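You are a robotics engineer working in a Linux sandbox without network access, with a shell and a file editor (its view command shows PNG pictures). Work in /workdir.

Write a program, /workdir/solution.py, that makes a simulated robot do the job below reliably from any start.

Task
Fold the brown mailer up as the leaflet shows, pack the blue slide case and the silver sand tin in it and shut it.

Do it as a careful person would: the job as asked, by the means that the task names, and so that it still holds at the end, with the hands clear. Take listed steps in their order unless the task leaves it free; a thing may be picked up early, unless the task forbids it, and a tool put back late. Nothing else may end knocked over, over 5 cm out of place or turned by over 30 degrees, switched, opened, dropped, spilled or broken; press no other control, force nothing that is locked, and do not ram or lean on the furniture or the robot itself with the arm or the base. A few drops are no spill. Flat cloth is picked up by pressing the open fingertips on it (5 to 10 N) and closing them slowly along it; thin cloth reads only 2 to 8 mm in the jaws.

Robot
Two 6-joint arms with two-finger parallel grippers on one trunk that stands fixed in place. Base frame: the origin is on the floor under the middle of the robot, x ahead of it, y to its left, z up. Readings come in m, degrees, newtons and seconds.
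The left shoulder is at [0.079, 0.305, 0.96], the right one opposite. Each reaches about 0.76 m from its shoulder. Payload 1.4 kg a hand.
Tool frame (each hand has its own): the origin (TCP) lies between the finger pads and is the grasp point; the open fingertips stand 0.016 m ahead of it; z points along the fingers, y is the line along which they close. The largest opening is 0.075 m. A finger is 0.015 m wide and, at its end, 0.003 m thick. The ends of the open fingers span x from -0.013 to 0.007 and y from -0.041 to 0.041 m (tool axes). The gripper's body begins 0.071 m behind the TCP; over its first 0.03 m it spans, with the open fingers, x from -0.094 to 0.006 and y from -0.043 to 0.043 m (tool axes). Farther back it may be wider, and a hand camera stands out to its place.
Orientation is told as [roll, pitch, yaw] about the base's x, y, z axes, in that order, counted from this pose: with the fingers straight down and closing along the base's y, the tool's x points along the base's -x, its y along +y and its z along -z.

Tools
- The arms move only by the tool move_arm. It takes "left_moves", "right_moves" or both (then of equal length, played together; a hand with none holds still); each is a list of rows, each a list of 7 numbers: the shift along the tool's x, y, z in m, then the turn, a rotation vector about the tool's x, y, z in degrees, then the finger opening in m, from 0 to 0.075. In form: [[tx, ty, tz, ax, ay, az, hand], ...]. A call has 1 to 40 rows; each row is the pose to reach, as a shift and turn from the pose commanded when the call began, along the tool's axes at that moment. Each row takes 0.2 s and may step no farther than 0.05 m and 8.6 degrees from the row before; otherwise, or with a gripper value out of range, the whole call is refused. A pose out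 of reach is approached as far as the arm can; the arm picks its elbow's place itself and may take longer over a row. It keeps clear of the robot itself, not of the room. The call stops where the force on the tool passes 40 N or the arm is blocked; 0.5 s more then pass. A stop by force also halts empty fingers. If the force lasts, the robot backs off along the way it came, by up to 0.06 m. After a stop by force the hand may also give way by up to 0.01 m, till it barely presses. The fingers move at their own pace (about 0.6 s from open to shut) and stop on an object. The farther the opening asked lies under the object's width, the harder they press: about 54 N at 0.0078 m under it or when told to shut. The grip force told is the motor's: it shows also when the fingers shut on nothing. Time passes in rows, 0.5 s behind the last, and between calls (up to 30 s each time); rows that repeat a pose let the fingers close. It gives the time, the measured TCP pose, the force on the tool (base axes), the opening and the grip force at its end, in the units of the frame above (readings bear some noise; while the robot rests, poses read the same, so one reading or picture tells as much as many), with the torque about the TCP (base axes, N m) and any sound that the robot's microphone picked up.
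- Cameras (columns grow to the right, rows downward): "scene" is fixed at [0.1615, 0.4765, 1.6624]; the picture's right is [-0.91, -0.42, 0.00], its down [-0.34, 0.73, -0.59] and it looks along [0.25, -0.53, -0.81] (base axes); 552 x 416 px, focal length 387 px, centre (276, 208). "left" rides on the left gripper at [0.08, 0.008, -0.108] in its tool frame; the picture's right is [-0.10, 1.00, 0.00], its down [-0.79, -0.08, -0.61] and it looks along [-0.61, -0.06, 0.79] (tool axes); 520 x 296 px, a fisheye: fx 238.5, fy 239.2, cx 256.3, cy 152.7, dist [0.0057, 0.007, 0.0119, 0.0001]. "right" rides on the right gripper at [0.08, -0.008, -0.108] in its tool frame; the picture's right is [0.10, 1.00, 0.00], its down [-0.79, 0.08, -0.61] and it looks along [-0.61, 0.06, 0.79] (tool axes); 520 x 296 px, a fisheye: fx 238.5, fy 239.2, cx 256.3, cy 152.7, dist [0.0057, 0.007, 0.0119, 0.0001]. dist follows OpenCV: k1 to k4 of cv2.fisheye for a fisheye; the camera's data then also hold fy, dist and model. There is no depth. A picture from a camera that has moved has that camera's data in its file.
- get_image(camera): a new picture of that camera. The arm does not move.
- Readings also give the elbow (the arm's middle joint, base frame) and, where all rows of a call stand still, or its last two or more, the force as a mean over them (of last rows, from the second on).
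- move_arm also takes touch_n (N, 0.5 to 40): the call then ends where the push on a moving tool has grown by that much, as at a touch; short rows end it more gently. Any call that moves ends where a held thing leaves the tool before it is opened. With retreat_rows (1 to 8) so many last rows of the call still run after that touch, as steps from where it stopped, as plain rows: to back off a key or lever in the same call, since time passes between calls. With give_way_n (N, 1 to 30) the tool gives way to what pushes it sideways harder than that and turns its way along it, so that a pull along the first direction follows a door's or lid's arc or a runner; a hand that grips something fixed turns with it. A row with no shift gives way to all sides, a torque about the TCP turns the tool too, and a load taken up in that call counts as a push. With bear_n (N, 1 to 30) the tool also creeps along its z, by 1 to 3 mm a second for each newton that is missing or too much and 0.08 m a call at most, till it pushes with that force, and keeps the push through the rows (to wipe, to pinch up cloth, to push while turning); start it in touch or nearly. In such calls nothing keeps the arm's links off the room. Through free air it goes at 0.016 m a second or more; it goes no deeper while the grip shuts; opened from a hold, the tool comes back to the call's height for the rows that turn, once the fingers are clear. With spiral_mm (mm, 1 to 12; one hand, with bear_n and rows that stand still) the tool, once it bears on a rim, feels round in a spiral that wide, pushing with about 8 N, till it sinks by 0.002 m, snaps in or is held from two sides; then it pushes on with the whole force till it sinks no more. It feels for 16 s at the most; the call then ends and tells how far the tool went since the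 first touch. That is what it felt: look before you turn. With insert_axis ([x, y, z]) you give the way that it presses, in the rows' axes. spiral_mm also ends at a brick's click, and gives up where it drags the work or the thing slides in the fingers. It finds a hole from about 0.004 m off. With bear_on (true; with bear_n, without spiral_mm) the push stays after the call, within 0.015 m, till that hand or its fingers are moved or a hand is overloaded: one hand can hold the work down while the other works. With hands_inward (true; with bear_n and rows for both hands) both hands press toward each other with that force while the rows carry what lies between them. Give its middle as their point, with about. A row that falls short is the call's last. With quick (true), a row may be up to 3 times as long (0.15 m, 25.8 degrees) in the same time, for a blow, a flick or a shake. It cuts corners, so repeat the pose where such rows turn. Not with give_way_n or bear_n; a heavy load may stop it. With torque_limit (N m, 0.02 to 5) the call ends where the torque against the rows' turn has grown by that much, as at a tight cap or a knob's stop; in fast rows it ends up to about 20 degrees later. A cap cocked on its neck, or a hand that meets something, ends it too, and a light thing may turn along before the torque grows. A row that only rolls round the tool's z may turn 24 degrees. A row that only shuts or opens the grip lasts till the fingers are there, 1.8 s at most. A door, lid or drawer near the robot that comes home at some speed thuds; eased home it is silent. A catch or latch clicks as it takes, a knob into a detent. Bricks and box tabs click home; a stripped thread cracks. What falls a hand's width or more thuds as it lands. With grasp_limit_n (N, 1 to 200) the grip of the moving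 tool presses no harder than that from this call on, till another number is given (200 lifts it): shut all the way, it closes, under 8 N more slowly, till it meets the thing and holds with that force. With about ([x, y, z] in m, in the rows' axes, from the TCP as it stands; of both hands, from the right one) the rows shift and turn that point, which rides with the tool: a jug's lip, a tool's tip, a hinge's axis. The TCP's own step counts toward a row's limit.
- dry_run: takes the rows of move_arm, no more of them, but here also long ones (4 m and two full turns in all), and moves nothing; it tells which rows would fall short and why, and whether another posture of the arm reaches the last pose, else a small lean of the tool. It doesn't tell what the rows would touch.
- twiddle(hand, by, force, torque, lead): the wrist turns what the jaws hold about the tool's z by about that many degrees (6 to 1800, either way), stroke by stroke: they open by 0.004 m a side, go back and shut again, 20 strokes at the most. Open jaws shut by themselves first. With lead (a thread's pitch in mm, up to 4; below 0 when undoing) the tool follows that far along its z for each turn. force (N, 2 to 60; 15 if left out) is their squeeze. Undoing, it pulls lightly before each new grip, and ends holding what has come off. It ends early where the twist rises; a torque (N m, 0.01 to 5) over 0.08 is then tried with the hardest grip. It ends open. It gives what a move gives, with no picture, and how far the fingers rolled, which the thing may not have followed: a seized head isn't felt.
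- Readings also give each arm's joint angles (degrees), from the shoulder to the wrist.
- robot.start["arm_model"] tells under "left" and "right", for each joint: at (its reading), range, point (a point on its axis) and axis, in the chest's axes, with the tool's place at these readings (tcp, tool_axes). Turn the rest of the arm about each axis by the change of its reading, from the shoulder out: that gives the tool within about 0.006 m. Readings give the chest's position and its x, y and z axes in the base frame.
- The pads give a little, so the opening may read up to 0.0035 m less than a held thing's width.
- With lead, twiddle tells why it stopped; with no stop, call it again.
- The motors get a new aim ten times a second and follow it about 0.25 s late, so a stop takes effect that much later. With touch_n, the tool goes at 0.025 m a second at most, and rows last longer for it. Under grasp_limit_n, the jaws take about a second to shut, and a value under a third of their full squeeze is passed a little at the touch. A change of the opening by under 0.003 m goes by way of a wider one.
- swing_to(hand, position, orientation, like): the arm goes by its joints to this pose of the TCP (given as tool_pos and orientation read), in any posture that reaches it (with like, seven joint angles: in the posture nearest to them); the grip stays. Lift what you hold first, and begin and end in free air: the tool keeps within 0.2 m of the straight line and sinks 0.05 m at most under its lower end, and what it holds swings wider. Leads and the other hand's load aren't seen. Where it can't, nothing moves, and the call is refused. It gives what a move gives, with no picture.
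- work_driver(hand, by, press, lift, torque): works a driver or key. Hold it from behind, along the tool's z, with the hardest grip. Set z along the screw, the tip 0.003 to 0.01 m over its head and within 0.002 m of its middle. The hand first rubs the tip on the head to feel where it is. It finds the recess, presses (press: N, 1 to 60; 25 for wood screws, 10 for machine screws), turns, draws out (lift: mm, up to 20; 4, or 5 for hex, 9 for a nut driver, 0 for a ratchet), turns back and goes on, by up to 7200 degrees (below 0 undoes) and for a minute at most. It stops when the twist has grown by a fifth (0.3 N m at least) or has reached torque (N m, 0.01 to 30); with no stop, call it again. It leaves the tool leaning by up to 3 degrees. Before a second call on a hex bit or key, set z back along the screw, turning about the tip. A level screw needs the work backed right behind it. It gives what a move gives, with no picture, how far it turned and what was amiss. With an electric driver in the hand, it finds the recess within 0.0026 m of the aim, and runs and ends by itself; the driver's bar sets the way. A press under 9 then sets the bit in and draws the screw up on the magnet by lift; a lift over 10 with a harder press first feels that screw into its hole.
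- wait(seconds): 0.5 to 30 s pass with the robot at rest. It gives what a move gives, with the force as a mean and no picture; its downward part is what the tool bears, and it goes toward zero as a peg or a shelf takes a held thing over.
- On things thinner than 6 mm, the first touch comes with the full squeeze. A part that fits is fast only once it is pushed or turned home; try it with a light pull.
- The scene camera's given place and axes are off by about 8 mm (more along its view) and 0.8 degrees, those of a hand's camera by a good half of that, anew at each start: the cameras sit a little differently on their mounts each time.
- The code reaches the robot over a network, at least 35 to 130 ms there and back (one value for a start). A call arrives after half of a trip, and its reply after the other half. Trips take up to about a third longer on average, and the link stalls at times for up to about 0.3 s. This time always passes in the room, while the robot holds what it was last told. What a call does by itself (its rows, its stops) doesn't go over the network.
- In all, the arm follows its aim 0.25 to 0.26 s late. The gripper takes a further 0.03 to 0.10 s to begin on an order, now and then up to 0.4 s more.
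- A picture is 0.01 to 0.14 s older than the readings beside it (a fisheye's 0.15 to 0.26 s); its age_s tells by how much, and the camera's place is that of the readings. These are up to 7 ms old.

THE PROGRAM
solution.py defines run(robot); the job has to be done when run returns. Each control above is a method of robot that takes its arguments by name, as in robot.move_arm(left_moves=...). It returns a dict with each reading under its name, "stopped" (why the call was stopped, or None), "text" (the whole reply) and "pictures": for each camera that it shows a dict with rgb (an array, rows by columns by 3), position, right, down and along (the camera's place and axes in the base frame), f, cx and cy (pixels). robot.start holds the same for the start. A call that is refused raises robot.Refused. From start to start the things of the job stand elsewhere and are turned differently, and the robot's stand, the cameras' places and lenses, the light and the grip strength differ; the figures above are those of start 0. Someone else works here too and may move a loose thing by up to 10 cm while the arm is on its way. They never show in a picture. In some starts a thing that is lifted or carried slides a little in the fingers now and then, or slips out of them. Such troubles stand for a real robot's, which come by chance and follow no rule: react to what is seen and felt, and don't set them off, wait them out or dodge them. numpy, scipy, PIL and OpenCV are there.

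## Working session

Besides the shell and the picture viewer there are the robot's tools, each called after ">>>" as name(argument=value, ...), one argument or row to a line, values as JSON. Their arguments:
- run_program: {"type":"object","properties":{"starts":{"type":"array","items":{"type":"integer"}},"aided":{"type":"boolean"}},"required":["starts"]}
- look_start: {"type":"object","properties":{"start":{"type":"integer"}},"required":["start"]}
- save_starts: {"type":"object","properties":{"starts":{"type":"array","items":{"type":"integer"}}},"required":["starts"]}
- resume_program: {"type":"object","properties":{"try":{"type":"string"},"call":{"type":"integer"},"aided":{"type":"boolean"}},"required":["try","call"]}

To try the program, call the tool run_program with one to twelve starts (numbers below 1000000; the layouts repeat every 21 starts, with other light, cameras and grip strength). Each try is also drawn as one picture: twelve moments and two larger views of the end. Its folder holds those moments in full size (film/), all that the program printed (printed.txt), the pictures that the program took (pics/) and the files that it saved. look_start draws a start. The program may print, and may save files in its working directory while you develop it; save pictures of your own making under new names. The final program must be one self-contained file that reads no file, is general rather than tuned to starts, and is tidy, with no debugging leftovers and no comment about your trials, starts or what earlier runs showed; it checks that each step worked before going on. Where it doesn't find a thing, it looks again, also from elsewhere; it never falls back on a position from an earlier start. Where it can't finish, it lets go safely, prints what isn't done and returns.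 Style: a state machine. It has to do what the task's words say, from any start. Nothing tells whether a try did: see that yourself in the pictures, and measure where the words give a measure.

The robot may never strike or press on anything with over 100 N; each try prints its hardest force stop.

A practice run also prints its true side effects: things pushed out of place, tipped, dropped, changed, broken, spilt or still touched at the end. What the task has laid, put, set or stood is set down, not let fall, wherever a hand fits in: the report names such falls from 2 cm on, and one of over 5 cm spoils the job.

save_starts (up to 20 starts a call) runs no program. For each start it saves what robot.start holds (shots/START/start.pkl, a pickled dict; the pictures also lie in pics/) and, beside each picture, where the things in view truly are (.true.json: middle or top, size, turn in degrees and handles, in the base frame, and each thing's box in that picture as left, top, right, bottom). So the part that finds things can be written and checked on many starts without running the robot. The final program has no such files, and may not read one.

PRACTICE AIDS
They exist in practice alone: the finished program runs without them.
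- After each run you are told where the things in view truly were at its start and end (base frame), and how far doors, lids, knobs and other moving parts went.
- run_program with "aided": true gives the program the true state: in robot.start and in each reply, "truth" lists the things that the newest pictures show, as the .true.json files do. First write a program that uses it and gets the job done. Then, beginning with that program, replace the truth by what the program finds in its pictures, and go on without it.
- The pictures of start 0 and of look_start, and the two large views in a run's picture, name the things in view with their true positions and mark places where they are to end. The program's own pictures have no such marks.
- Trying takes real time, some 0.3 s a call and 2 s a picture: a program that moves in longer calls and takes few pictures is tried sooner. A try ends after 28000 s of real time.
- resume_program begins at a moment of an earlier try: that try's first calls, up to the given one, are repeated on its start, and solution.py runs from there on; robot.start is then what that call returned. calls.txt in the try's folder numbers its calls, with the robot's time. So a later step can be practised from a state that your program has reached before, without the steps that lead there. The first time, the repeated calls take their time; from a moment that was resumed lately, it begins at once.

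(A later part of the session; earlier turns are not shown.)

>>> run_program(
  starts=[2,4,5,8,11,15,17,1,7,12,16,19],
  aided=true,
)

```text
start 2: the program ran to its end; ended at 728 s after 364 calls; force stops 0; side effects: none; picture: runs/062_start2/film.png
truly, at the start (base frame, m): brown mailer middle [0.392, -0.035, 0.741], turned -120.0 degrees; blue slide case middle [0.324, 0.267, 0.749], turned 93.0 degrees; brown mailer inside top [0.396, -0.037, 0.743], turned -120.0 degrees; silver sand tin middle [0.563, -0.414, 0.749], turned -33.0 degrees; brown mailer front wall middle [0.319, 0.008, 0.741], turned to 0.0 degrees (shut 90.0, open 0.0); brown mailer left front ear middle [0.374, 0.102, 0.741], turned to -0.0 degrees (shut 90.0, open 0.0); brown mailer right front ear middle [0.265, -0.087, 0.741], turned to -0.0 degrees (shut 90.0, open 0.0); brown mailer left outer wall middle [0.453, 0.069, 0.741], turned to -0.0 degrees (shut 90.0, open 0.0); brown mailer left wall top middle [0.47, 0.099, 0.741], turned to 0.0 degrees (shut 90.0, open 0.0); brown mailer left inner wall middle [0.487, 0.129, 0.741], turned to 0.0 degrees (shut 90.0, open 0.0); brown mailer right outer wall middle [0.332, -0.138, 0.741], turned to -0.0 degrees (shut 90.0, open 0.0); brown mailer right wall top middle [0.315, -0.169, 0.741], turned to 0.0 degrees (shut 90.0, open 0.0); brown mailer back wall middle [0.466, -0.078, 0.741], turned to -0.0 degrees (shut 90.0, open 0.0); brown mailer left back ear middle [0.52, 0.017, 0.741], turned to 0.0 degrees (shut 90.0, open 0.0); brown mailer right inner wall middle [0.298, -0.198, 0.741], turned to 0.0 degrees (shut 90.0, open 0.0); brown mailer right back ear middle [0.411, -0.171, 0.741], turned to 0.0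 degrees (shut 90.0, open 0.0)
truly, at the end (base frame, m): brown mailer right wall top middle [0.386, -0.096, 0.805], turned to 86.7 degrees (shut 90.0, open 0.0); brown mailer right outer wall middle [0.386, -0.1, 0.773], turned to 89.6 degrees (shut 90.0, open 0.0); brown mailer right inner wall middle [0.387, -0.093, 0.774], turned to 92.6 degrees (shut 90.0, open 0.0); brown mailer right lid wing middle [0.389, -0.086, 0.782], turned to 95.3 degrees (shut 90.0, open 0.0); brown mailer left wall top middle [0.392, 0.074, 0.805], turned to 84.3 degrees (shut 90.0, open 0.0); brown mailer left outer wall middle [0.392, 0.077, 0.773], turned to 89.6 degrees (shut 90.0, open 0.0); brown mailer left inner wall middle [0.391, 0.07, 0.774], turned to 95.0 degrees (shut 90.0, open 0.0); brown mailer lid middle [0.392, -0.011, 0.805], turned to 90.7 degrees (shut 90.0, open 0.0); brown mailer tuck flap middle [0.339, -0.01, 0.778], turned to 88.5 degrees (shut 90.0, open 0.0); brown mailer front wall middle [0.334, -0.01, 0.773], turned to 88.7 degrees (shut 90.0, open 0.0)
truly, parts that move: brown mailer front wall turns from 90 (shut) to 0 (open) degrees: 0 at the start, 0 to 149.4 on the way, 88.7 at the end; brown mailer left front ear turns from 90 (shut) to 0 (open) degrees: -0 at the start, -31.9 to 155.5 on the way, 90 at the end; brown mailer right front ear turns from 90 (shut) to 0 (open) degrees: -0 at the start, -31.9 to 160.6 on the way, 89.5 at the end; brown mailer left outer wall turns from 90 (shut) to 0 (open) degrees: -0 at the start, -3.7 to 90.4 on the way, 89.6 at the end; brown mailer left wall top turns from 90 (shut) to 0 (open) degrees: 0 at the start, -0.4 to 89.4 on the way, 84.3 at the end; brown mailer left inner wall turns from 90 (shut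) to 0 (open) degrees: 0 at the start, 0 to 108.5 on the way, 95 at the end; brown mailer right outer wall turns from 90 (shut) to 0 (open) degrees: -0 at the start, -0 to 90.4 on the way, 89.6 at the end; brown mailer right wall top turns from 90 (shut) to 0 (open) degrees: 0 at the start, -0.1 to 99.1 on the way, 86.7 at the end
END 364 True {('lay_out',): 3}

start 4: the program ran to its end; ended at 737 s after 347 calls; force stops 0; side effects: none; picture: runs/062_start4/film.png
truly, at the start (base frame, m): brown mailer middle [0.443, -0.036, 0.741], turned -56.0 degrees; blue slide case middle [0.455, 0.247, 0.749], turned -36.0 degrees; brown mailer inside top [0.446, -0.034, 0.743], turned -56.0 degrees; silver sand tin middle [0.408, -0.438, 0.749], turned 136.0 degrees; brown mailer right front ear middle [0.435, -0.174, 0.741], turned to -0.0 degrees (shut 90.0, open 0.0); brown mailer front wall middle [0.373, -0.084, 0.741], turned to 0.0 degrees (shut 90.0, open 0.0); brown mailer right outer wall middle [0.511, -0.135, 0.741], turned to -0.0 degrees (shut 90.0, open 0.0); brown mailer right wall top middle [0.53, -0.164, 0.741], turned to 0.0 degrees (shut 90.0, open 0.0); brown mailer left front ear middle [0.312, 0.006, 0.741], turned to -0.0 degrees (shut 90.0, open 0.0); brown mailer right inner wall middle [0.55, -0.192, 0.741], turned to 0.0 degrees (shut 90.0, open 0.0); brown mailer right back ear middle [0.574, -0.079, 0.741], turned to 0.0 degrees (shut 90.0, open 0.0); brown mailer left outer wall middle [0.375, 0.063, 0.741], turned to -0.0 degrees (shut 90.0, open 0.0); brown mailer back wall middle [0.514, 0.012, 0.741], turned to -0.0 degrees (shut 90.0, open 0.0); brown mailer left wall top middle [0.356, 0.092, 0.741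], turned to 0.0 degrees (shut 90.0, open 0.0); brown mailer left back ear middle [0.451, 0.101, 0.741], turned to 0.0 degrees (shut 90.0, open 0.0); brown mailer left inner wall middle [0.336, 0.12, 0.741], turned to 0.0 degrees (shut 90.0, open 0.0)
truly, at the end (base frame, m): brown mailer right wall top middle [0.397, -0.088, 0.805], turned to 90.1 degrees (shut 90.0, open 0.0); brown mailer right outer wall middle [0.397, -0.091, 0.773], turned to 89.5 degrees (shut 90.0, open 0.0); brown mailer left wall top middle [0.399, 0.083, 0.805], turned to 86.3 degrees (shut 90.0, open 0.0); brown mailer right inner wall middle [0.397, -0.084, 0.774], turned to 89.2 degrees (shut 90.0, open 0.0); brown mailer right lid wing middle [0.401, -0.078, 0.78], turned to 93.7 degrees (shut 90.0, open 0.0); brown mailer left outer wall middle [0.399, 0.086, 0.773], turned to 89.6 degrees (shut 90.0, open 0.0); brown mailer left inner wall middle [0.399, 0.079, 0.774], turned to 93.1 degrees (shut 90.0, open 0.0); brown mailer left lid wing middle [0.403, 0.072, 0.78], turned to 94.8 degrees (shut 90.0, open 0.0); brown mailer lid middle [0.402, -0.003, 0.803], turned to 93.5 degrees (shut 90.0, open 0.0); brown mailer tuck flap middle [0.348, -0.002, 0.774], turned to 85.8 degrees (shut 90.0, open 0.0); brown mailer front wall middle [0.344, -0.002, 0.773], turned to 90.1 degrees (shut 90.0, open 0.0)
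truly, parts that move: brown mailer right front ear turns from 90 (shut) to 0 (open) degrees: -0 at the start, -38.6 to 158.6 on the way, 89.5 at the end; brown mailer front wall turns from 90 (shut) to 0 (open) degrees: 0 at the start, 0 to 150.9 on the way, 90.1 at the end; brown mailer right outer wall turns from 90 (shut) to 0 (open) degrees: -0 at the start, -0 to 90.4 on the way, 89.5 at the end; brown mailer right wall top turns from 90 (shut) to 0 (open) degrees: 0 at the start, 0 to 98.8 on the way, 90.1 at the end; brown mailer left front ear turns from 90 (shut) to 0 (open) degrees: -0 at the start, -38.6 to 157.9 on the way, 89.5 at the end; brown mailer right inner wall turns from 90 (shut) to 0 (open) degrees: 0 at the start, 0 to 111.3 on the way, 89.2 at the end; brown mailer right back ear turns from 90 (shut) to 0 (open) degrees: 0 at the start, -4.9 to 155.6 on the way, 89.5 at the end; brown mailer left outer wall turns from 90 (shut) to 0 (open) degrees: -0 at the start, -5.4 to 90.4 on the way, 89.6 at the end
END 347 True {('lay_out',): 2}

start 5: the program ran to its end; ended at 829 s after 377 calls; force stops 0; side effects: none; picture: runs/062_start5/film.png
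truly, at the start (base frame, m): brown mailer middle [0.413, -0.179, 0.741], turned -22.0 degrees; blue slide case middle [0.596, 0.204, 0.749], turned -36.0 degrees; brown mailer inside top [0.415, -0.175, 0.743], turned -22.0 degrees; silver sand tin middle [0.311, -0.363, 0.749], turned -120.0 degrees; brown mailer left front ear middle [0.281, -0.216, 0.741], turned to -0.0 degrees (shut 90.0, open 0.0); brown mailer front wall middle [0.382, -0.258, 0.741], turned to 0.0 degrees (shut 90.0, open 0.0); brown mailer left outer wall middle [0.302, -0.134, 0.741], turned to -0.0 degrees (shut 90.0, open 0.0); brown mailer left wall top middle [0.27, -0.121, 0.741], turned to -0.0 degrees (shut 90.0, open 0.0); brown mailer left inner wall middle [0.238, -0.109, 0.741], turned to -0.0 degrees (shut 90.0, open 0.0); brown mailer right front ear middle [0.483, -0.297, 0.741], turned to -0.0 degrees (shut 90.0, open 0.0); brown mailer left back ear middle [0.344, -0.06, 0.741], turned to 0.0 degrees (shut 90.0, open 0.0); brown mailer back wall middle [0.445, -0.099, 0.741], turned to -0.0 degrees (shut 90.0, open 0.0); brown mailer right outer wall middle [0.525, -0.223, 0.741], turned to -0.0 degrees (shut 90.0, open 0.0); brown mailer right wall top middle [0.557, -0.236, 0.741], turned to 0.0 degrees (shut 90.0, open 0.0); brown mailer right back ear middle [0.546, -0.141, 0.741], turned to 0.0 degrees (shut 90.0, open 0.0); brown mailer left lid wing middle [0.383, 0.016, 0.741], turned to 0.0 degrees (shut 90.0, open 0.0)
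truly, at the end (base frame, m): brown mailer right wall top middle [0.4, -0.09, 0.805], turned to 87.2 degrees (shut 90.0, open 0.0); brown mailer right outer wall middle [0.399, -0.094, 0.773], turned to 89.6 degrees (shut 90.0, open 0.0); brown mailer left wall top middle [0.406, 0.08, 0.805], turned to 82.3 degrees (shut 90.0, open 0.0); brown mailer right inner wall middle [0.4, -0.086, 0.774], turned to 92.1 degrees (shut 90.0, open 0.0); brown mailer left outer wall middle [0.406, 0.083, 0.773], turned to 89.6 degrees (shut 90.0, open 0.0); brown mailer left inner wall middle [0.406, 0.076, 0.774], turned to 96.9 degrees (shut 90.0, open 0.0); brown mailer left lid wing middle [0.408, 0.07, 0.779], turned to 93.8 degrees (shut 90.0, open 0.0); brown mailer lid middle [0.405, -0.005, 0.802], turned to 92.8 degrees (shut 90.0, open 0.0); brown mailer front wall middle [0.348, -0.003, 0.773], turned to 89.6 degrees (shut 90.0, open 0.0); brown mailer tuck flap middle [0.352, -0.003, 0.772], turned to 86.6 degrees (shut 90.0, open 0.0)
truly, parts that move: brown mailer left front ear turns from 90 (shut) to 0 (open) degrees: -0 at the start, -49 to 158.2 on the way, 89.5 at the end; brown mailer front wall turns from 90 (shut) to 0 (open) degrees: 0 at the start, 0 to 153.7 on the way, 89.6 at the end; brown mailer left outer wall turns from 90 (shut) to 0 (open) degrees: -0 at the start, -2 to 90.4 on the way, 89.6 at the end; brown mailer left wall top turns from 90 (shut) to 0 (open) degrees: -0 at the start, -0.2 to 89.9 on the way, 82.3 at the end; brown mailer left inner wall turns from 90 (shut) to 0 (open) degrees: -0 at the start, -0 to 112.1 on the way, 96.9 at the end; brown mailer right front ear turns from 90 (shut) to 0 (open) degrees: -0 at the start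, -49 to 159 on the way, 89.5 at the end; brown mailer left back ear turns from 90 (shut) to 0 (open) degrees: 0 at the start, -4.1 to 143.6 on the way, 89.5 at the end; brown mailer back wall turns from 90 (shut) to 0 (open) degrees: -0 at the start, -0 to 137.5 on the way, 89.7 at the end
END 377 True {('press_lid',): 3}

start 8: the program ran to its end; ended at 1024 s after 386 calls; force stops 6, the hardest at 40 N; side effects: none; picture: runs/062_start8/film.png
truly, at the start (base frame, m): brown mailer middle [0.459, 0.057, 0.741], turned -83.0 degrees; blue slide case middle [0.689, 0.284, 0.749], turned 109.0 degrees; brown mailer inside top [0.463, 0.058, 0.743], turned -83.0 degrees; silver sand tin middle [0.735, -0.081, 0.749], turned 153.0 degrees; brown mailer right inner wall middle [0.48, -0.131, 0.741], turned to 0.0 degrees (shut 90.0, open 0.0); brown mailer left inner wall middle [0.437, 0.245, 0.741], turned to 0.0 degrees (shut 90.0, open 0.0); brown mailer right front ear middle [0.388, -0.06, 0.741], turned to -0.0 degrees (shut 90.0, open 0.0); brown mailer right wall top middle [0.477, -0.097, 0.741], turned to 0.0 degrees (shut 90.0, open 0.0); brown mailer left wall top middle [0.441, 0.211, 0.741], turned to 0.0 degrees (shut 90.0, open 0.0)
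truly, at the end (base frame, m): brown mailer middle [0.459, 0.057, 0.741], turned -83.0 degrees; blue slide case middle [0.441, 0.397, 0.749], turned 0.0 degrees; brown mailer inside top [0.463, 0.058, 0.743], turned -83.0 degrees; silver sand tin middle [0.732, -0.082, 0.749], turned 153.0 degrees; brown mailer left inner wall middle [0.437, 0.245, 0.741], turned to 0.0 degrees (shut 90.0, open 0.0); brown mailer left wall top middle [0.441, 0.211, 0.741], turned to 0.0 degrees (shut 90.0, open 0.0); brown mailer left front ear middle [0.363, 0.156, 0.741], turned to -0.0 degrees (shut 90.0, open 0.0); brown mailer left outer wall middle [0.445, 0.176, 0.741], turned to -0.0 degrees (shut 90.0, open 0.0); brown mailer right inner wall middle [0.48, -0.131, 0.741], turned to 0.0 degrees (shut 90.0, open 0.0); brown mailer left back ear middle [0.53, 0.175, 0.741], turned to 0.0 degrees (shut 90.0, open 0.0); brown mailer right wall top middle [0.477, -0.097, 0.741], turned to 0.0 degrees (shut 90.0, open 0.0); brown mailer right front ear middle [0.388, -0.06, 0.741], turned to -0.0 degrees (shut 90.0, open 0.0); brown mailer front wall middle [0.374, 0.048, 0.741], turned to 0.0 degrees (shut 90.0, open 0.0); brown mailer right outer wall middle [0.473, -0.062, 0.741], turned to -0.0 degrees (shut 90.0, open 0.0); brown mailer left lid wing middle [0.616, 0.176, 0.741], turned to 0.0 degrees (shut 90.0, open 0.0)
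truly, parts that move: brown mailer right inner wall turns from 90 (shut) to 0 (open) degrees: 0 at the start, 0 to 0 on the way, 0 at the end; brown mailer left inner wall turns from 90 (shut) to 0 (open) degrees: 0 at the start, 0 to 0 on the way, 0 at the end; brown mailer right front ear turns from 90 (shut) to 0 (open) degrees: -0 at the start, -0 to -0 on the way, -0 at the end; brown mailer right wall top turns from 90 (shut) to 0 (open) degrees: 0 at the start, 0 to 0 on the way, 0 at the end; brown mailer left wall top turns from 90 (shut) to 0 (open) degrees: 0 at the start, 0 to 0 on the way, 0 at the end; brown mailer left front ear turns from 90 (shut) to 0 (open) degrees: -0 at the start, -0 to -0 on the way, -0 at the end; brown mailer left outer wall turns from 90 (shut) to 0 (open) degrees: -0 at the start, -0 to -0 on the way, -0 at the end; brown mailer left back ear turns from 90 (shut) to 0 (open) degrees: 0 at the start, 0 to 0 on the way, 0 at the end
END 386 False {('lay_out',): 10, ('recover',): 10}

start 11: the program ran to its end; ended at 786 s after 364 calls; force stops 0; side effects: none; picture: runs/062_start11/film.png
truly, at the start (base frame, m): brown mailer middle [0.429, -0.02, 0.741], turned 38.0 degrees; blue slide case middle [0.523, 0.198, 0.749], turned 64.0 degrees; brown mailer inside top [0.426, -0.017, 0.743], turned 38.0 degrees; silver sand tin middle [0.467, -0.368, 0.749], turned -49.0 degrees; brown mailer tuck flap middle [0.276, 0.177, 0.741], turned to -0.0 degrees (shut 90.0, open 0.0); brown mailer right lid wing middle [0.404, 0.175, 0.741], turned to 0.0 degrees (shut 90.0, open 0.0); brown mailer left inner wall middle [0.28, -0.136, 0.741], turned to -0.0 degrees (shut 90.0, open 0.0); brown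 mailer left front ear middle [0.395, -0.153, 0.741], turned to -0.0 degrees (shut 90.0, open 0.0); brown mailer lid middle [0.325, 0.114, 0.741], turned to -0.0 degrees (shut 90.0, open 0.0); brown mailer left wall top middle [0.307, -0.115, 0.741], turned to -0.0 degrees (shut 90.0, open 0.0); brown mailer left outer wall middle [0.334, -0.094, 0.741], turned to -0.0 degrees (shut 90.0, open 0.0)
truly, at the end (base frame, m): brown mailer right wall top middle [0.396, -0.084, 0.805], turned to 89.0 degrees (shut 90.0, open 0.0); brown mailer left wall top middle [0.404, 0.087, 0.805], turned to 84.6 degrees (shut 90.0, open 0.0); brown mailer right outer wall middle [0.396, -0.087, 0.773], turned to 89.6 degrees (shut 90.0, open 0.0); brown mailer left outer wall middle [0.404, 0.09, 0.773], turned to 89.6 degrees (shut 90.0, open 0.0); brown mailer right inner wall middle [0.397, -0.08, 0.774], turned to 90.3 degrees (shut 90.0, open 0.0); brown mailer left inner wall middle [0.404, 0.083, 0.774], turned to 94.7 degrees (shut 90.0, open 0.0); brown mailer left lid wing middle [0.404, 0.077, 0.779], turned to 93.6 degrees (shut 90.0, open 0.0); brown mailer front wall middle [0.346, 0.004, 0.773], turned to 89.1 degrees (shut 90.0, open 0.0); brown mailer lid middle [0.4, 0.001, 0.802], turned to 91.3 degrees (shut 90.0, open 0.0); brown mailer tuck flap middle [0.349, 0.004, 0.772], turned to 88.3 degrees (shut 90.0, open 0.0)
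truly, parts that move: brown mailer tuck flap turns from 90 (shut) to 0 (open) degrees: -0 at the start, -0 to 127.7 on the way, 88.3 at the end; brown mailer right lid wing turns from 90 (shut) to 0 (open) degrees: 0 at the start, -0.1 to 171 on the way, 93.7 at the end; brown mailer left inner wall turns from 90 (shut) to 0 (open) degrees: -0 at the start, -0 to 107.8 on the way, 94.7 at the end; brown mailer left front ear turns from 90 (shut) to 0 (open) degrees: -0 at the start, -30.5 to 158.1 on the way, 89.5 at the end; brown mailer lid turns from 90 (shut) to 0 (open) degrees: -0 at the start, -10.2 to 91.4 on the way, 91.3 at the end; brown mailer left wall top turns from 90 (shut) to 0 (open) degrees: -0 at the start, -0.2 to 90.9 on the way, 84.6 at the end; brown mailer left outer wall turns from 90 (shut) to 0 (open) degrees: -0 at the start, -3 to 90.4 on the way, 89.6 at the end; brown mailer front wall turns from 90 (shut) to 0 (open) degrees: 0 at the start, 0 to 149 on the way, 89.1 at the end
END 364 True {('lay_out',): 2}

start 15: the program ran to its end; ended at 818 s after 387 calls; force stops 0; side effects: none; picture: runs/062_start15/film.png
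truly, at the start (base frame, m): brown mailer middle [0.476, -0.042, 0.741], turned -110.0 degrees; blue slide case middle [0.642, 0.194, 0.749], turned -19.0 degrees; brown mailer inside top [0.48, -0.043, 0.743], turned -110.0 degrees; silver sand tin middle [0.537, -0.364, 0.749], turned -145.0 degrees; brown mailer right inner wall middle [0.411, -0.219, 0.741], turned to 0.0 degrees (shut 90.0, open 0.0); brown mailer right wall top middle [0.423, -0.187, 0.741], turned to 0.0 degrees (shut 90.0, open 0.0)
truly, at the end (base frame, m): brown mailer middle [0.416, 0.001, 0.741], turned -89.0 degrees; blue slide case middle [0.421, 0.03, 0.752], turned 1.0 degrees; brown mailer left wall top middle [0.415, 0.086, 0.805], turned to 87.8 degrees (shut 90.0, open 0.0); brown mailer left front ear middle [0.381, 0.085, 0.774], turned to 89.4 degrees (shut 90.0, open 0.0); brown mailer right wall top middle [0.417, -0.085, 0.805], turned to 88.7 degrees (shut 90.0, open 0.0); brown mailer right front ear middle [0.383, -0.085, 0.774], turned to 89.4 degrees (shut 90.0, open 0.0); brown mailer left inner wall middle [0.415, 0.082, 0.774], turned to 91.6 degrees (shut 90.0, open 0.0); brown mailer right outer wall middle [0.417, -0.088, 0.773], turned to 89.6 degrees (shut 90.0, open 0.0); brown mailer right lid wing middle [0.415, -0.075, 0.787], turned to 93.6 degrees (shut 90.0, open 0.0); brown mailer right inner wall middle [0.417, -0.081, 0.774], turned to 90.6 degrees (shut 90.0, open 0.0); brown mailer tuck flap middle [0.364, 0.0, 0.788], turned to 94.2 degrees (shut 90.0, open 0.0)
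truly, parts that move: brown mailer right inner wall turns from 90 (shut) to 0 (open) degrees: 0 at the start, 0 to 111.6 on the way, 90.6 at the end; brown mailer right wall top turns from 90 (shut) to 0 (open) degrees: 0 at the start, -0.1 to 99 on the way, 88.7 at the end; brown mailer left front ear turns from 90 (shut) to 0 (open) degrees: -0 at the start, -39 to 156.7 on the way, 89.4 at the end; brown mailer left inner wall turns from 90 (shut) to 0 (open) degrees: 0 at the start, 0 to 110.4 on the way, 91.6 at the end; brown mailer left wall top turns from 90 (shut) to 0 (open) degrees: 0 at the start, -0.1 to 90.7 on the way, 87.8 at the end; brown mailer right outer wall turns from 90 (shut) to 0 (open) degrees: -0 at the start, -0.8 to 90.4 on the way, 89.6 at the end; brown mailer right front ear turns from 90 (shut) to 0 (open) degrees: -0 at the start, -39 to 158.1 on the way, 89.4 at the end; brown mailer right back ear turns from 90 (shut) to 0 (open) degrees: 0 at the start, -3.8 to 155.7 on the way, 89.5 at the end
END 387 True {('lay_out',): 3, ('press_lid',): 2}

start 17: the program ran to its end; ended at 1052 s after 483 calls; force stops 0; side effects: none; picture: runs/062_start17/film.png
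truly, at the start (base frame, m): brown mailer middle [0.326, -0.114, 0.741], turned -89.0 degrees; blue slide case middle [0.473, 0.083, 0.749], turned -24.0 degrees; brown mailer inside top [0.33, -0.114, 0.743], turned -89.0 degrees; silver sand tin middle [0.276, -0.43, 0.749], turned 175.0 degrees; brown mailer right wall top middle [0.33, -0.269, 0.741], turned to 0.0 degrees (shut 90.0, open 0.0); brown mailer right inner wall middle [0.33, -0.303, 0.741], turned to 0.0 degrees (shut 90.0, open 0.0); brown mailer right front ear middle [0.245, -0.224, 0.741], turned to -0.0 degrees (shut 90.0, open 0.0); brown mailer right outer wall middle [0.329, -0.234, 0.741], turned to -0.0 degrees (shut 90.0, open 0.0); brown mailer right back ear middle [0.413, -0.221, 0.741], turned to 0.0 degrees (shut 90.0, open 0.0); brown mailer front wall middle [0.241, -0.116, 0.741], turned to 0.0 degrees (shut 90.0, open 0.0); brown mailer back wall middle [0.412, -0.112, 0.741], turned to -0.0 degrees (shut 90.0, open 0.0); brown mailer right lid wing middle [0.498, -0.21, 0.741], turned to 0.0 degrees (shut 90.0, open 0.0); brown mailer left inner wall middle [0.322, 0.075, 0.741], turned to 0.0 degrees (shut 90.0, open 0.0); brown mailer left front ear middle [0.24, -0.007, 0.741], turned to -0.0 degrees (shut 90.0, open 0.0); brown mailer lid middle [0.496, -0.11, 0.741], turned to -0.0 degrees (shut 90.0, open 0.0); brown mailer left outer wall middle [0.324, 0.006, 0.741], turned to -0.0 degrees (shut 90.0, open 0.0)
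truly, at the end (base frame, m): brown mailer right wall top middle [0.387, -0.086, 0.805], turned to 88.5 degrees (shut 90.0, open 0.0); brown mailer left wall top middle [0.39, 0.085, 0.805], turned to 86.2 degrees (shut 90.0, open 0.0); brown mailer right outer wall middle [0.387, -0.089, 0.773], turned to 89.6 degrees (shut 90.0, open 0.0); brown mailer right inner wall middle [0.387, -0.082, 0.774], turned to 90.8 degrees (shut 90.0, open 0.0); brown mailer left outer wall middle [0.39, 0.088, 0.773], turned to 89.6 degrees (shut 90.0, open 0.0); brown mailer left inner wall middle [0.39, 0.081, 0.774], turned to 93.2 degrees (shut 90.0, open 0.0); brown mailer left lid wing middle [0.394, 0.075, 0.779], turned to 93.6 degrees (shut 90.0, open 0.0); brown mailer lid middle [0.392, -0.001, 0.802], turned to 94.1 degrees (shut 90.0, open 0.0); brown mailer front wall middle [0.334, 0.0, 0.773], turned to 89.8 degrees (shut 90.0, open 0.0); brown mailer tuck flap middle [0.339, 0.0, 0.772], turned to 85.2 degrees (shut 90.0, open 0.0)
truly, parts that move: brown mailer right wall top turns from 90 (shut) to 0 (open) degrees: 0 at the start, -0.4 to 99 on the way, 88.5 at the end; brown mailer right inner wall turns from 90 (shut) to 0 (open) degrees: 0 at the start, 0 to 105.4 on the way, 90.8 at the end; brown mailer right front ear turns from 90 (shut) to 0 (open) degrees: -0 at the start, -46.1 to 158.9 on the way, 89.5 at the end; brown mailer right outer wall turns from 90 (shut) to 0 (open) degrees: -0 at the start, -0 to 90.4 on the way, 89.6 at the end; brown mailer right back ear turns from 90 (shut) to 0 (open) degrees: 0 at the start, -4.4 to 156.1 on the way, 89.5 at the end; brown mailer front wall turns from 90 (shut) to 0 (open) degrees: 0 at the start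, 0 to 152.9 on the way, 89.8 at the end; brown mailer back wall turns from 90 (shut) to 0 (open) degrees: -0 at the start, -0.3 to 137.7 on the way, 88.4 at the end; brown mailer right lid wing turns from 90 (shut) to 0 (open) degrees: 0 at the start, 0 to 172 on the way, 94.8 at the end
FAIL work 483 TimeoutError('dev limit')

start 1: the program ran to its end; ended at 757 s after 363 calls; force stops 0; side effects: none; picture: runs/062_start1/film.png
truly, at the start (base frame, m): brown mailer middle [0.365, 0.031, 0.741], turned 136.0 degrees; blue slide case middle [0.492, 0.424, 0.749], turned 76.0 degrees; brown mailer inside top [0.362, 0.028, 0.743], turned 136.0 degrees; silver sand tin middle [0.287, -0.224, 0.749], turned -34.0 degrees; brown mailer lid middle [0.247, -0.09, 0.741], turned to -0.0 degrees (shut 90.0, open 0.0); brown mailer back wall middle [0.305, -0.03, 0.741], turned to -0.0 degrees (shut 90.0, open 0.0); brown mailer right lid wing middle [0.175, -0.021, 0.741], turned to 0.0 degrees (shut 90.0, open 0.0); brown mailer right back ear middle [0.228, 0.047, 0.741], turned to 0.0 degrees (shut 90.0, open 0.0); brown mailer left lid wing middle [0.318, -0.16, 0.741], turned to 0.0 degrees (shut 90.0, open 0.0); brown mailer tuck flap middle [0.191, -0.148, 0.741], turned to -0.0 degrees (shut 90.0, open 0.0); brown mailer left back ear middle [0.384, -0.105, 0.741], turned to 0.0 degrees (shut 90.0, open 0.0); brown mailer right outer wall middle [0.279, 0.115, 0.741], turned to -0.0 degrees (shut 90.0, open 0.0); brown mailer right wall top middle [0.254, 0.139, 0.741], turned to 0.0 degrees (shut 90.0, open 0.0); brown mailer right front ear middle [0.346, 0.167, 0.741], turned to -0.0 degrees (shut 90.0, open 0.0); brown mailer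 right inner wall middle [0.23, 0.163, 0.741], turned to 0.0 degrees (shut 90.0, open 0.0); brown mailer left outer wall middle [0.451, -0.053, 0.741], turned to -0.0 degrees (shut 90.0, open 0.0)
truly, at the end (base frame, m): brown mailer right wall top middle [0.396, -0.091, 0.805], turned to 87.5 degrees (shut 90.0, open 0.0); brown mailer right outer wall middle [0.396, -0.095, 0.773], turned to 89.5 degrees (shut 90.0, open 0.0); brown mailer right inner wall middle [0.396, -0.088, 0.774], turned to 91.8 degrees (shut 90.0, open 0.0); brown mailer left wall top middle [0.402, 0.079, 0.805], turned to 86.9 degrees (shut 90.0, open 0.0); brown mailer right lid wing middle [0.403, -0.082, 0.782], turned to 94.6 degrees (shut 90.0, open 0.0); brown mailer left outer wall middle [0.402, 0.082, 0.773], turned to 89.5 degrees (shut 90.0, open 0.0); brown mailer left inner wall middle [0.402, 0.075, 0.774], turned to 92.4 degrees (shut 90.0, open 0.0); brown mailer lid middle [0.406, -0.006, 0.805], turned to 94.1 degrees (shut 90.0, open 0.0); brown mailer tuck flap middle [0.351, -0.005, 0.778], turned to 84.8 degrees (shut 90.0, open 0.0); brown mailer front wall middle [0.345, -0.004, 0.773], turned to 88.9 degrees (shut 90.0, open 0.0)
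truly, parts that move: brown mailer lid turns from 90 (shut) to 0 (open) degrees: -0 at the start, -9.1 to 94.2 on the way, 94.1 at the end; brown mailer back wall turns from 90 (shut) to 0 (open) degrees: -0 at the start, -0.1 to 137 on the way, 85.2 at the end; brown mailer right lid wing turns from 90 (shut) to 0 (open) degrees: 0 at the start, 0 to 172 on the way, 94.6 at the end; brown mailer right back ear turns from 90 (shut) to 0 (open) degrees: 0 at the start, -3.3 to 155.6 on the way, 89.4 at the end; brown mailer left lid wing turns from 90 (shut) to 0 (open) degrees: 0 at the start, -8.1 to 170.3 on the way, 93.4 at the end; brown mailer tuck flap turns from 90 (shut) to 0 (open) degrees: -0 at the start, -0 to 112.2 on the way, 84.8 at the end; brown mailer left back ear turns from 90 (shut) to 0 (open) degrees: 0 at the start, -3.3 to 144.5 on the way, 89.4 at the end; brown mailer right outer wall turns from 90 (shut) to 0 (open) degrees: -0 at the start, -0 to 90.4 on the way, 89.5 at the end
END 363 True {('lay_out',): 3}

start 7: the program ran to its end; ended at 852 s after 415 calls; force stops 1, the hardest at 40 N; side effects: none; picture: runs/062_start7/film.png
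truly, at the start (base frame, m): brown mailer middle [0.545, 0.044, 0.741], turned 104.0 degrees; blue slide case middle [0.374, 0.221, 0.749], turned -115.0 degrees; brown mailer inside top [0.541, 0.043, 0.743], turned 104.0 degrees; silver sand tin middle [0.523, -0.263, 0.749], turned 55.0 degrees; brown mailer right inner wall middle [0.498, 0.227, 0.741], turned to 0.0 degrees (shut 90.0, open 0.0)
truly, at the end (base frame, m): brown mailer right wall top middle [0.394, -0.101, 0.805], turned to 89.9 degrees (shut 90.0, open 0.0); brown mailer right outer wall middle [0.394, -0.105, 0.773], turned to 89.5 degrees (shut 90.0, open 0.0); brown mailer right inner wall middle [0.395, -0.097, 0.774], turned to 89.5 degrees (shut 90.0, open 0.0); brown mailer right lid wing middle [0.399, -0.092, 0.779], turned to 93.0 degrees (shut 90.0, open 0.0); brown mailer left wall top middle [0.4, 0.069, 0.805], turned to 87.0 degrees (shut 90.0, open 0.0); brown mailer left outer wall middle [0.4, 0.072, 0.773], turned to 89.6 degrees (shut 90.0, open 0.0); brown mailer left inner wall middle [0.4, 0.065, 0.774], turned to 92.3 degrees (shut 90.0, open 0.0); brown mailer lid middle [0.401, -0.016, 0.802], turned to 94.3 degrees (shut 90.0, open 0.0); brown mailer front wall middle [0.343, -0.014, 0.773], turned to 90.0 degrees (shut 90.0, open 0.0); brown mailer tuck flap middle [0.347, -0.015, 0.772], turned to 85.0 degrees (shut 90.0, open 0.0)
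truly, parts that move: brown mailer right inner wall turns from 90 (shut) to 0 (open) degrees: 0 at the start, 0 to 110.4 on the way, 89.5 at the end; brown mailer right wall top turns from 90 (shut) to 0 (open) degrees: 0 at the start, -0.2 to 98.7 on the way, 89.9 at the end; brown mailer right back ear turns from 90 (shut) to 0 (open) degrees: 0 at the start, -3.6 to 153.4 on the way, 89.5 at the end; brown mailer right lid wing turns from 90 (shut) to 0 (open) degrees: 0 at the start, 0 to 169.3 on the way, 93 at the end; brown mailer right outer wall turns from 90 (shut) to 0 (open) degrees: -0 at the start, -0.2 to 90.4 on the way, 89.5 at the end; brown mailer right front ear turns from 90 (shut) to 0 (open) degrees: -0 at the start, -39.8 to 159.9 on the way, 89.5 at the end; brown mailer left lid wing turns from 90 (shut) to 0 (open) degrees: 0 at the start, -5.8 to 170.6 on the way, 93.1 at the end; brown mailer left back ear turns from 90 (shut) to 0 (open) degrees: 0 at the start, -3.6 to 144.2 on the way, 89.5 at the end
END 415 True {('lay_out',): 4}

start 12: the program ran to its end; ended at 770 s after 350 calls; force stops 0; side effects: none; picture: runs/062_start12/film.png
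truly, at the start (base frame, m): brown mailer middle [0.379, 0.081, 0.741], turned 147.0 degrees; blue slide case middle [0.349, 0.341, 0.749], turned -100.0 degrees; brown mailer inside top [0.377, 0.078, 0.743], turned 147.0 degrees; silver sand tin middle [0.364, -0.244, 0.749], turned -71.0 degrees; brown mailer right front ear middle [0.334, 0.211, 0.741], turned to -0.0 degrees (shut 90.0, open 0.0); brown mailer left lid wing middle [0.37, -0.116, 0.741], turned to 0.0 degrees (shut 90.0, open 0.0); brown mailer lid middle [0.286, -0.061, 0.741], turned to -0.0 degrees (shut 90.0, open 0.0); brown mailer tuck flap middle [0.242, -0.128, 0.741], turned to -0.0 degrees (shut 90.0, open 0.0); brown mailer right outer wall middle [0.278, 0.147, 0.741], turned to -0.0 degrees (shut 90.0, open 0.0); brown mailer right wall top middle [0.249, 0.166, 0.741], turned to -0.0 degrees (shut 90.0, open 0.0); brown mailer front wall middle [0.425, 0.153, 0.741], turned to 0.0 degrees (shut 90.0, open 0.0); brown mailer back wall middle [0.332, 0.01, 0.741], turned to -0.0 degrees (shut 90.0, open 0.0); brown mailer left back ear middle [0.424, -0.049, 0.741], turned to 0.0 degrees (shut 90.0, open 0.0); brown mailer right inner wall middle [0.22, 0.185, 0.741], turned to 0.0 degrees (shut 90.0, open 0.0); brown mailer right lid wing middle [0.202, -0.006, 0.741], turned to 0.0 degrees (shut 90.0, open 0.0); brown mailer right back ear middle [0.242, 0.07, 0.741], turned to 0.0 degrees (shut 90.0, open 0.0)
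truly, at the end (base frame, m): brown mailer right front ear middle [0.334, -0.107, 0.771], turned to -66.8 degrees (shut 90.0, open 0.0); brown mailer right wall top middle [0.41, -0.097, 0.805], turned to 86.4 degrees (shut 90.0, open 0.0); brown mailer right outer wall middle [0.41, -0.101, 0.773], turned to 89.5 degrees (shut 90.0, open 0.0); brown mailer right inner wall middle [0.41, -0.094, 0.774], turned to 92.9 degrees (shut 90.0, open 0.0); brown mailer left front ear middle [0.332, 0.081, 0.771], turned to -67.3 degrees (shut 90.0, open 0.0); brown mailer left wall top middle [0.408, 0.073, 0.805], turned to 88.8 degrees (shut 90.0, open 0.0); brown mailer left outer wall middle [0.408, 0.076, 0.773], turned to 89.5 degrees (shut 90.0, open 0.0); brown mailer left inner wall middle [0.408, 0.069, 0.774], turned to 90.5 degrees (shut 90.0, open 0.0); brown mailer front wall middle [0.355, -0.013, 0.773], turned to 88.9 degrees (shut 90.0, open 0.0); brown mailer tuck flap middle [0.36, -0.013, 0.772], turned to 84.5 degrees (shut 90.0, open 0.0); brown mailer lid middle [0.413, -0.012, 0.802], turned to 94.7 degrees (shut 90.0, open 0.0)
truly, parts that move: brown mailer right front ear turns from 90 (shut) to 0 (open) degrees: -0 at the start, -67.5 to -0 on the way, -66.8 at the end; brown mailer left lid wing turns from 90 (shut) to 0 (open) degrees: 0 at the start, -8.5 to 168.9 on the way, 92.4 at the end; brown mailer lid turns from 90 (shut) to 0 (open) degrees: -0 at the start, -7.1 to 94.7 on the way, 94.7 at the end; brown mailer tuck flap turns from 90 (shut) to 0 (open) degrees: -0 at the start, -0 to 112.3 on the way, 84.5 at the end; brown mailer right outer wall turns from 90 (shut) to 0 (open) degrees: -0 at the start, -0 to 90.3 on the way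, 89.5 at the end; brown mailer right wall top turns from 90 (shut) to 0 (open) degrees: -0 at the start, -0.1 to 99.3 on the way, 86.4 at the end; brown mailer front wall turns from 90 (shut) to 0 (open) degrees: 0 at the start, 0 to 157.4 on the way, 88.9 at the end; brown mailer back wall turns from 90 (shut) to 0 (open) degrees: -0 at the start, -0.1 to 137.2 on the way, 87.8 at the end
END 350 True {}

start 16: the program ran to its end; ended at 866 s after 385 calls; force stops 0; side effects: none; picture: runs/062_start16/film.png
truly, at the start (base frame, m): brown mailer middle [0.475, 0.058, 0.741], turned 19.0 degrees; blue slide case middle [0.45, 0.419, 0.749], turned -145.0 degrees; brown mailer inside top [0.474, 0.062, 0.743], turned 19.0 degrees; silver sand tin middle [0.429, -0.179, 0.749], turned -52.0 degrees; brown mailer left inner wall middle [0.296, -0.003, 0.741], turned to -0.0 degrees (shut 90.0, open 0.0); brown mailer left wall top middle [0.329, 0.008, 0.741], turned to -0.0 degrees (shut 90.0, open 0.0); brown mailer left outer wall middle [0.362, 0.02, 0.741], turned to -0.0 degrees (shut 90.0, open 0.0); brown mailer left lid wing middle [0.326, 0.187, 0.741], turned to 0.0 degrees (shut 90.0, open 0.0); brown mailer lid middle [0.421, 0.219, 0.741], turned to -0.0 degrees (shut 90.0, open 0.0); brown mailer left front ear middle [0.399, -0.057, 0.741], turned to -0.0 degrees (shut 90.0, open 0.0); brown mailer left back ear middle [0.345, 0.103, 0.741], turned to 0.0 degrees (shut 90.0, open 0.0); brown mailer tuck flap middle [0.395, 0.294, 0.741], turned to -0.0 degrees (shut 90.0, open 0.0); brown mailer back wall middle [0.448, 0.139, 0.741], turned to -0.0 degrees (shut 90.0, open 0.0); brown mailer right lid wing middle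 [0.516, 0.251, 0.741], turned to 0.0 degrees (shut 90.0, open 0.0); brown mailer right back ear middle [0.551, 0.173, 0.741], turned to 0.0 degrees (shut 90.0, open 0.0); brown mailer front wall middle [0.503, -0.023, 0.741], turned to 0.0 degrees (shut 90.0, open 0.0)
truly, at the end (base frame, m): brown mailer right wall top middle [0.391, -0.09, 0.805], turned to 90.0 degrees (shut 90.0, open 0.0); brown mailer right outer wall middle [0.391, -0.093, 0.773], turned to 89.6 degrees (shut 90.0, open 0.0); brown mailer left wall top middle [0.395, 0.081, 0.805], turned to 88.8 degrees (shut 90.0, open 0.0); brown mailer right inner wall middle [0.391, -0.086, 0.774], turned to 89.4 degrees (shut 90.0, open 0.0); brown mailer left outer wall middle [0.395, 0.084, 0.773], turned to 89.6 degrees (shut 90.0, open 0.0); brown mailer right lid wing middle [0.395, -0.079, 0.779], turned to 95.4 degrees (shut 90.0, open 0.0); brown mailer left inner wall middle [0.395, 0.077, 0.774], turned to 90.5 degrees (shut 90.0, open 0.0); brown mailer lid middle [0.395, -0.005, 0.802], turned to 93.0 degrees (shut 90.0, open 0.0); brown mailer front wall middle [0.339, -0.003, 0.773], turned to 90.3 degrees (shut 90.0, open 0.0); brown mailer tuck flap middle [0.343, -0.003, 0.772], turned to 86.5 degrees (shut 90.0, open 0.0)
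truly, parts that move: brown mailer left inner wall turns from 90 (shut) to 0 (open) degrees: -0 at the start, -0 to 110.4 on the way, 90.5 at the end; brown mailer left wall top turns from 90 (shut) to 0 (open) degrees: -0 at the start, -0.3 to 91.4 on the way, 88.8 at the end; brown mailer left outer wall turns from 90 (shut) to 0 (open) degrees: -0 at the start, -4.4 to 90.4 on the way, 89.6 at the end; brown mailer left lid wing turns from 90 (shut) to 0 (open) degrees: 0 at the start, -8.4 to 171 on the way, 93.9 at the end; brown mailer lid turns from 90 (shut) to 0 (open) degrees: -0 at the start, -11 to 93 on the way, 93 at the end; brown mailer left front ear turns from 90 (shut) to 0 (open) degrees: -0 at the start, -48.6 to 159.5 on the way, 89.5 at the end; brown mailer left back ear turns from 90 (shut) to 0 (open) degrees: 0 at the start, -4.8 to 146.2 on the way, 89.5 at the end; brown mailer tuck flap turns from 90 (shut) to 0 (open) degrees: -0 at the start, -0 to 120.7 on the way, 86.5 at the end
END 385 False {('press_lid',): 3}

start 19: the program ran to its end; ended at 690 s after 341 calls; force stops 0; side effects: none; picture: runs/062_start19/film.png
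truly, at the start (base frame, m): brown mailer middle [0.312, 0.047, 0.741], turned -58.0 degrees; blue slide case middle [0.512, 0.353, 0.749], turned 113.0 degrees; brown mailer inside top [0.315, 0.049, 0.743], turned -58.0 degrees; silver sand tin middle [0.43, -0.261, 0.749], turned 84.0 degrees; brown mailer right front ear middle [0.298, -0.09, 0.741], turned to -0.0 degrees (shut 90.0, open 0.0); brown mailer right outer wall middle [0.375, -0.055, 0.741], turned to -0.0 degrees (shut 90.0, open 0.0); brown mailer right wall top middle [0.394, -0.084, 0.741], turned to 0.0 degrees (shut 90.0, open 0.0); brown mailer right inner wall middle [0.412, -0.113, 0.741], turned to 0.0 degrees (shut 90.0, open 0.0); brown mailer front wall middle [0.24, 0.002, 0.741], turned to 0.0 degrees (shut 90.0, open 0.0); brown mailer right back ear middle [0.441, 0.0, 0.741], turned to 0.0 degrees (shut 90.0, open 0.0); brown mailer back wall middle [0.384, 0.093, 0.741], turned to -0.0 degrees (shut 90.0, open 0.0); brown mailer right lid wing middle [0.509, 0.052, 0.741], turned to 0.0 degrees (shut 90.0, open 0.0); brown mailer left front ear middle [0.183, 0.095, 0.741], turned to -0.0 degrees (shut 90.0, open 0.0); brown mailer left outer wall middle [0.248, 0.149, 0.741], turned to -0.0 degrees (shut 90.0, open 0.0); brown mailer lid middle [0.455, 0.137, 0.741], turned to -0.0 degrees (shut 90.0, open 0.0); brown mailer left back ear middle [0.325, 0.184, 0.741], turned to 0.0 degrees (shut 90.0, open 0.0)
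truly, at the end (base frame, m): brown mailer middle [0.392, -0.002, 0.741], turned -90.0 degrees; brown mailer right wall top middle [0.393, -0.087, 0.805], turned to 85.0 degrees (shut 90.0, open 0.0); brown mailer right outer wall middle [0.393, -0.091, 0.773], turned to 89.6 degrees (shut 90.0, open 0.0); brown mailer left wall top middle [0.392, 0.083, 0.805], turned to 86.3 degrees (shut 90.0, open 0.0); brown mailer right inner wall middle [0.393, -0.083, 0.774], turned to 94.3 degrees (shut 90.0, open 0.0); brown mailer right lid wing middle [0.397, -0.077, 0.781], turned to 94.2 degrees (shut 90.0, open 0.0); brown mailer left outer wall middle [0.392, 0.086, 0.773], turned to 89.5 degrees (shut 90.0, open 0.0); brown mailer left inner wall middle [0.392, 0.079, 0.774], turned to 93.0 degrees (shut 90.0, open 0.0); brown mailer lid middle [0.398, -0.002, 0.805], turned to 92.9 degrees (shut 90.0, open 0.0); brown mailer tuck flap middle [0.343, -0.002, 0.777], turned to 86.2 degrees (shut 90.0, open 0.0); brown mailer front wall middle [0.338, -0.002, 0.773], turned to 89.3 degrees (shut 90.0, open 0.0)
truly, parts that move: brown mailer right front ear turns from 90 (shut) to 0 (open) degrees: -0 at the start, -39.4 to 158.8 on the way, 89.5 at the end; brown mailer right outer wall turns from 90 (shut) to 0 (open) degrees: -0 at the start, -0 to 90.4 on the way, 89.6 at the end; brown mailer right wall top turns from 90 (shut) to 0 (open) degrees: 0 at the start, 0 to 92.9 on the way, 85 at the end; brown mailer right inner wall turns from 90 (shut) to 0 (open) degrees: 0 at the start, 0 to 110.5 on the way, 94.3 at the end; brown mailer front wall turns from 90 (shut) to 0 (open) degrees: 0 at the start, 0 to 151.1 on the way, 89.3 at the end; brown mailer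 right back ear turns from 90 (shut) to 0 (open) degrees: 0 at the start, -4 to 155.9 on the way, 89.4 at the end; brown mailer back wall turns from 90 (shut) to 0 (open) degrees: -0 at the start, -0.1 to 137.4 on the way, 86.8 at the end; brown mailer right lid wing turns from 90 (shut) to 0 (open) degrees: 0 at the start, 0 to 172 on the way, 94.2 at the end
END 341 True {('lay_out',): 2}
```

```bash
cd /workdir; for d in runs/062_start*; do echo "== $d"; grep -E "TROUBLE|SOUND.*(reach|stopped)|end lean|flap " $d/log.txt | cut -c1-190 | head -14; done
```

```text
== runs/062_start1
186 flap 83 | box err -3 5 0.0 
225 flap 84 | box err -4 6 -0.2 
363 end lean 89 {'back': 87, 'lid': 92, 'tuck': 83} | box err -1 6 0.0 
== runs/062_start11
173 flap 82 | box err 5 -5 -0.1 
212 flap 82 | box err 7 -4 0.0 
351 end lean 80 {'back': 92, 'lid': 78, 'tuck': 93} | box err 7 -2 -0.7 
364 end lean 85 {'back': 92, 'lid': 83, 'tuck': 91} | box err 7 -2 -0.6 
== runs/062_start12
160 flap 78 | box err 2 4 -0.3 
201 flap 81 | box err 3 5 -0.9 
337 end lean 77 {'back': 89, 'lid': 77, 'tuck': 91} | box err 4 5 -1.0 fe-=-67
350 end lean 93 {'back': 89, 'lid': 94, 'tuck': 83} | box err 5 5 -1.0 
== runs/062_start15
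187 flap 82 | box err 2 7 -0.5 
226 flap 82 | box err 3 7 -0.7 
361 end lean 79 {'back': 91, 'lid': 78, 'tuck': 93} | box err 4 8 -1.2 
374 end lean 83 {'back': 91, 'lid': 82, 'tuck': 91} | box err 5 8 -1.2 
387 end lean 85 {'back': 91, 'lid': 84, 'tuck': 90} | box err 4 8 -1.2 
== runs/062_start16
159 flap 83 | box err -2 3 -0.9 
198 flap 83 | box err 1 4 -0.1 
346 end lean 79 {'back': 91, 'lid': 78, 'tuck': 92} | box err 0 6 -0.4 
359 end lean 78 {'back': 91, 'lid': 77, 'tuck': 92} | box err 0 6 -0.3 
372 end lean 78 {'back': 91, 'lid': 77, 'tuck': 92} | box err -0 5 -0.3 
385 end lean 78 {'back': 91, 'lid': 77, 'tuck': 92} | box err 0 6 -0.3 
== runs/062_start17
202 flap 83 | box err 2 9 1.1 TILT 2 z4 
241 flap 82 | box err 2 11 -0.4 
   SOUND 268 ["right hand out of reach, approached as far as the arm can: row 5 (row 5: the arm would meet the robot's body; short by 0.013 m and"]
269 TROUBLE the robot stopped: out of reach, approached as far as the arm can: row 5 (row 5: the arm would meet the robot's body; short by 0.013 m and 3.0 degrees) | box err 2 11 0.3 
   SOUND 288 ["right hand out of reach, approached as far as the arm can: row 5 (row 5: the arm would meet the robot's body; short by 0.024 m and"]
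289 TROUBLE the robot stopped: out of reach, approached as far as the arm can: row 5 (row 5: the arm would meet the robot's body; short by 0.024 m and 6.0 degrees) | box err 2 12 0.3 
   SOUND 308 ["right hand out of reach, approached as far as the arm can: row 4 (row 4: the arm would meet the robot's body; short by 0.006 m and"]
   SOUND 309 ["right hand out of reach, approached as far as the arm can: row 1 (row 1: the arm would meet the robot's body; short by 0.014 m and"]
   SOUND 310 ["right hand out of reach, approached as far as the arm can: row 1 (row 1: the arm would meet the robot's body; short by 0.004 m and"]
311 TROUBLE the robot stopped: out of reach, approached as far as the arm can: row 1 (row 1: the arm would meet the robot's body; short by 0.014 m and 4.0 degrees) | box err 1 12 0.5 
   SOUND 330 ["right hand out of reach, approached as far as the arm can: row 4 (row 4: the arm would meet the robot's body; short by 0.021 m and"]
331 TROUBLE the robot stopped: out of reach, approached as far as the arm can: row 4 (row 4: the arm would meet the robot's body; short by 0.021 m and 6.0 degrees) | box err 2 12 0.4 
458 end lean 82 {'back': 89, 'lid': 83, 'tuck': 90} | box err 2 12 -0.0 
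471 end lean 84 {'back': 90, 'lid': 84, 'tuck': 89} | box err 2 12 -0.0 
== runs/062_start19
172 flap 82 | box err 5 7 -1.2 
211 flap 82 | box err 7 9 -1.0 
341 end lean 91 {'back': 88, 'lid': 93, 'tuck': 83} | box err 6 9 -0.8 
== runs/062_start2
187 flap 82 | box err -2 4 -0.2 
226 flap 82 | box err -1 7 0.4 TILT 1 z1 
364 end lean 91 {'back': 90, 'lid': 91, 'tuck': 85} | box err -0 7 -0.1 
== runs/062_start4
173 flap 84 | box err -5 2 -0.7 
212 flap 83 | box err 1 3 -0.3 
347 end lean 92 {'back': 89, 'lid': 93, 'tuck': 83} | box err -1 3 0.7 
== runs/062_start5
162 flap 83 | box err 1 5 0.7 
201 flap 82 | box err 1 6 -0.2 
   SOUND 323 ['stopped in row 4 (right hand): the held thing left the tool; the commanded pose is now the measured one']
338 end lean 82 {'back': 86, 'lid': 86, 'tuck': 92} | box err 2 2 0.1 
351 end lean 78 {'back': 89, 'lid': 79, 'tuck': 92} | box err 2 5 0.1 
364 end lean 79 {'back': 91, 'lid': 78, 'tuck': 92} | box err 2 7 0.1 
377 end lean 91 {'back': 91, 'lid': 90, 'tuck': 86} | box err 2 7 0.0 
== runs/062_start7
   SOUND 72 ['stopped in row 3 (left hand): the force on the tool passed its limit at 40 N (the readings are from after the stop); the commanded']
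72 TROUBLE the robot stopped: stopped in row 3 (left hand): the force on the tool passed its limit at 40 N (the readings are from after the stop); the commanded pose is now the measured one 
224 flap 82 | box err -12 5 0.2 
263 flap 82 | box err -10 5 -0.0 
402 end lean 80 {'back': 89, 'lid': 81, 'tuck': 90} | box err -10 6 0.8 
415 end lean 89 {'back': 90, 'lid': 89, 'tuck': 86} | box err -9 7 0.9 
== runs/062_start8
   SOUND 77 ['stopped in row 7 (right hand): the force on the tool passed its limit at 40 N (the readings are from after the stop); the commande']
77 TROUBLE the robot stopped: stopped in row 7 (right hand): the force on the tool passed its limit at 40 N (the readings are from after the stop); the commanded pose is now the measured one
   SOUND 104 ['stopped in row 6 (right hand): the force on the tool passed its limit at 40 N (the readings are from after the stop); the commande']
104 TROUBLE the robot stopped: stopped in row 6 (right hand): the force on the tool passed its limit at 40 N (the readings are from after the stop); the commanded pose is now the measured on
150 TROUBLE the silver sand tin is out of reach | box err -3 4 -0.3 
192 TROUBLE the silver sand tin is out of reach | box err -4 4 -0.3 
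234 TROUBLE the silver sand tin is out of reach | box err -4 4 -0.3 
   SOUND 273 ['stopped in row 6 (right hand): the force on the tool passed its limit at 40 N (the readings are from after the stop); the commande']
273 TROUBLE the robot stopped: stopped in row 6 (right hand): the force on the tool passed its limit at 40 N (the readings are from after the stop); the commanded pose is now the measured on
   SOUND 292 ['stopped in row 6 (right hand): the force on the tool passed its limit at 40 N (the readings are from after the stop); the commande']
292 TROUBLE the robot stopped: stopped in row 6 (right hand): the force on the tool passed its limit at 40 N (the readings are from after the stop); the commanded pose is now the measured on
   SOUND 311 ['stopped in row 6 (right hand): the force on the tool passed its limit at 40 N (the readings are from after the stop); the commande']
311 TROUBLE the robot stopped: stopped in row 6 (right hand): the force on the tool passed its limit at 40 N (the readings are from after the stop); the commanded pose is now the measured on
   SOUND 330 ['stopped in row 6 (right hand): the force on the tool passed its limit at 40 N (the readings are from after the stop); the commande']
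```

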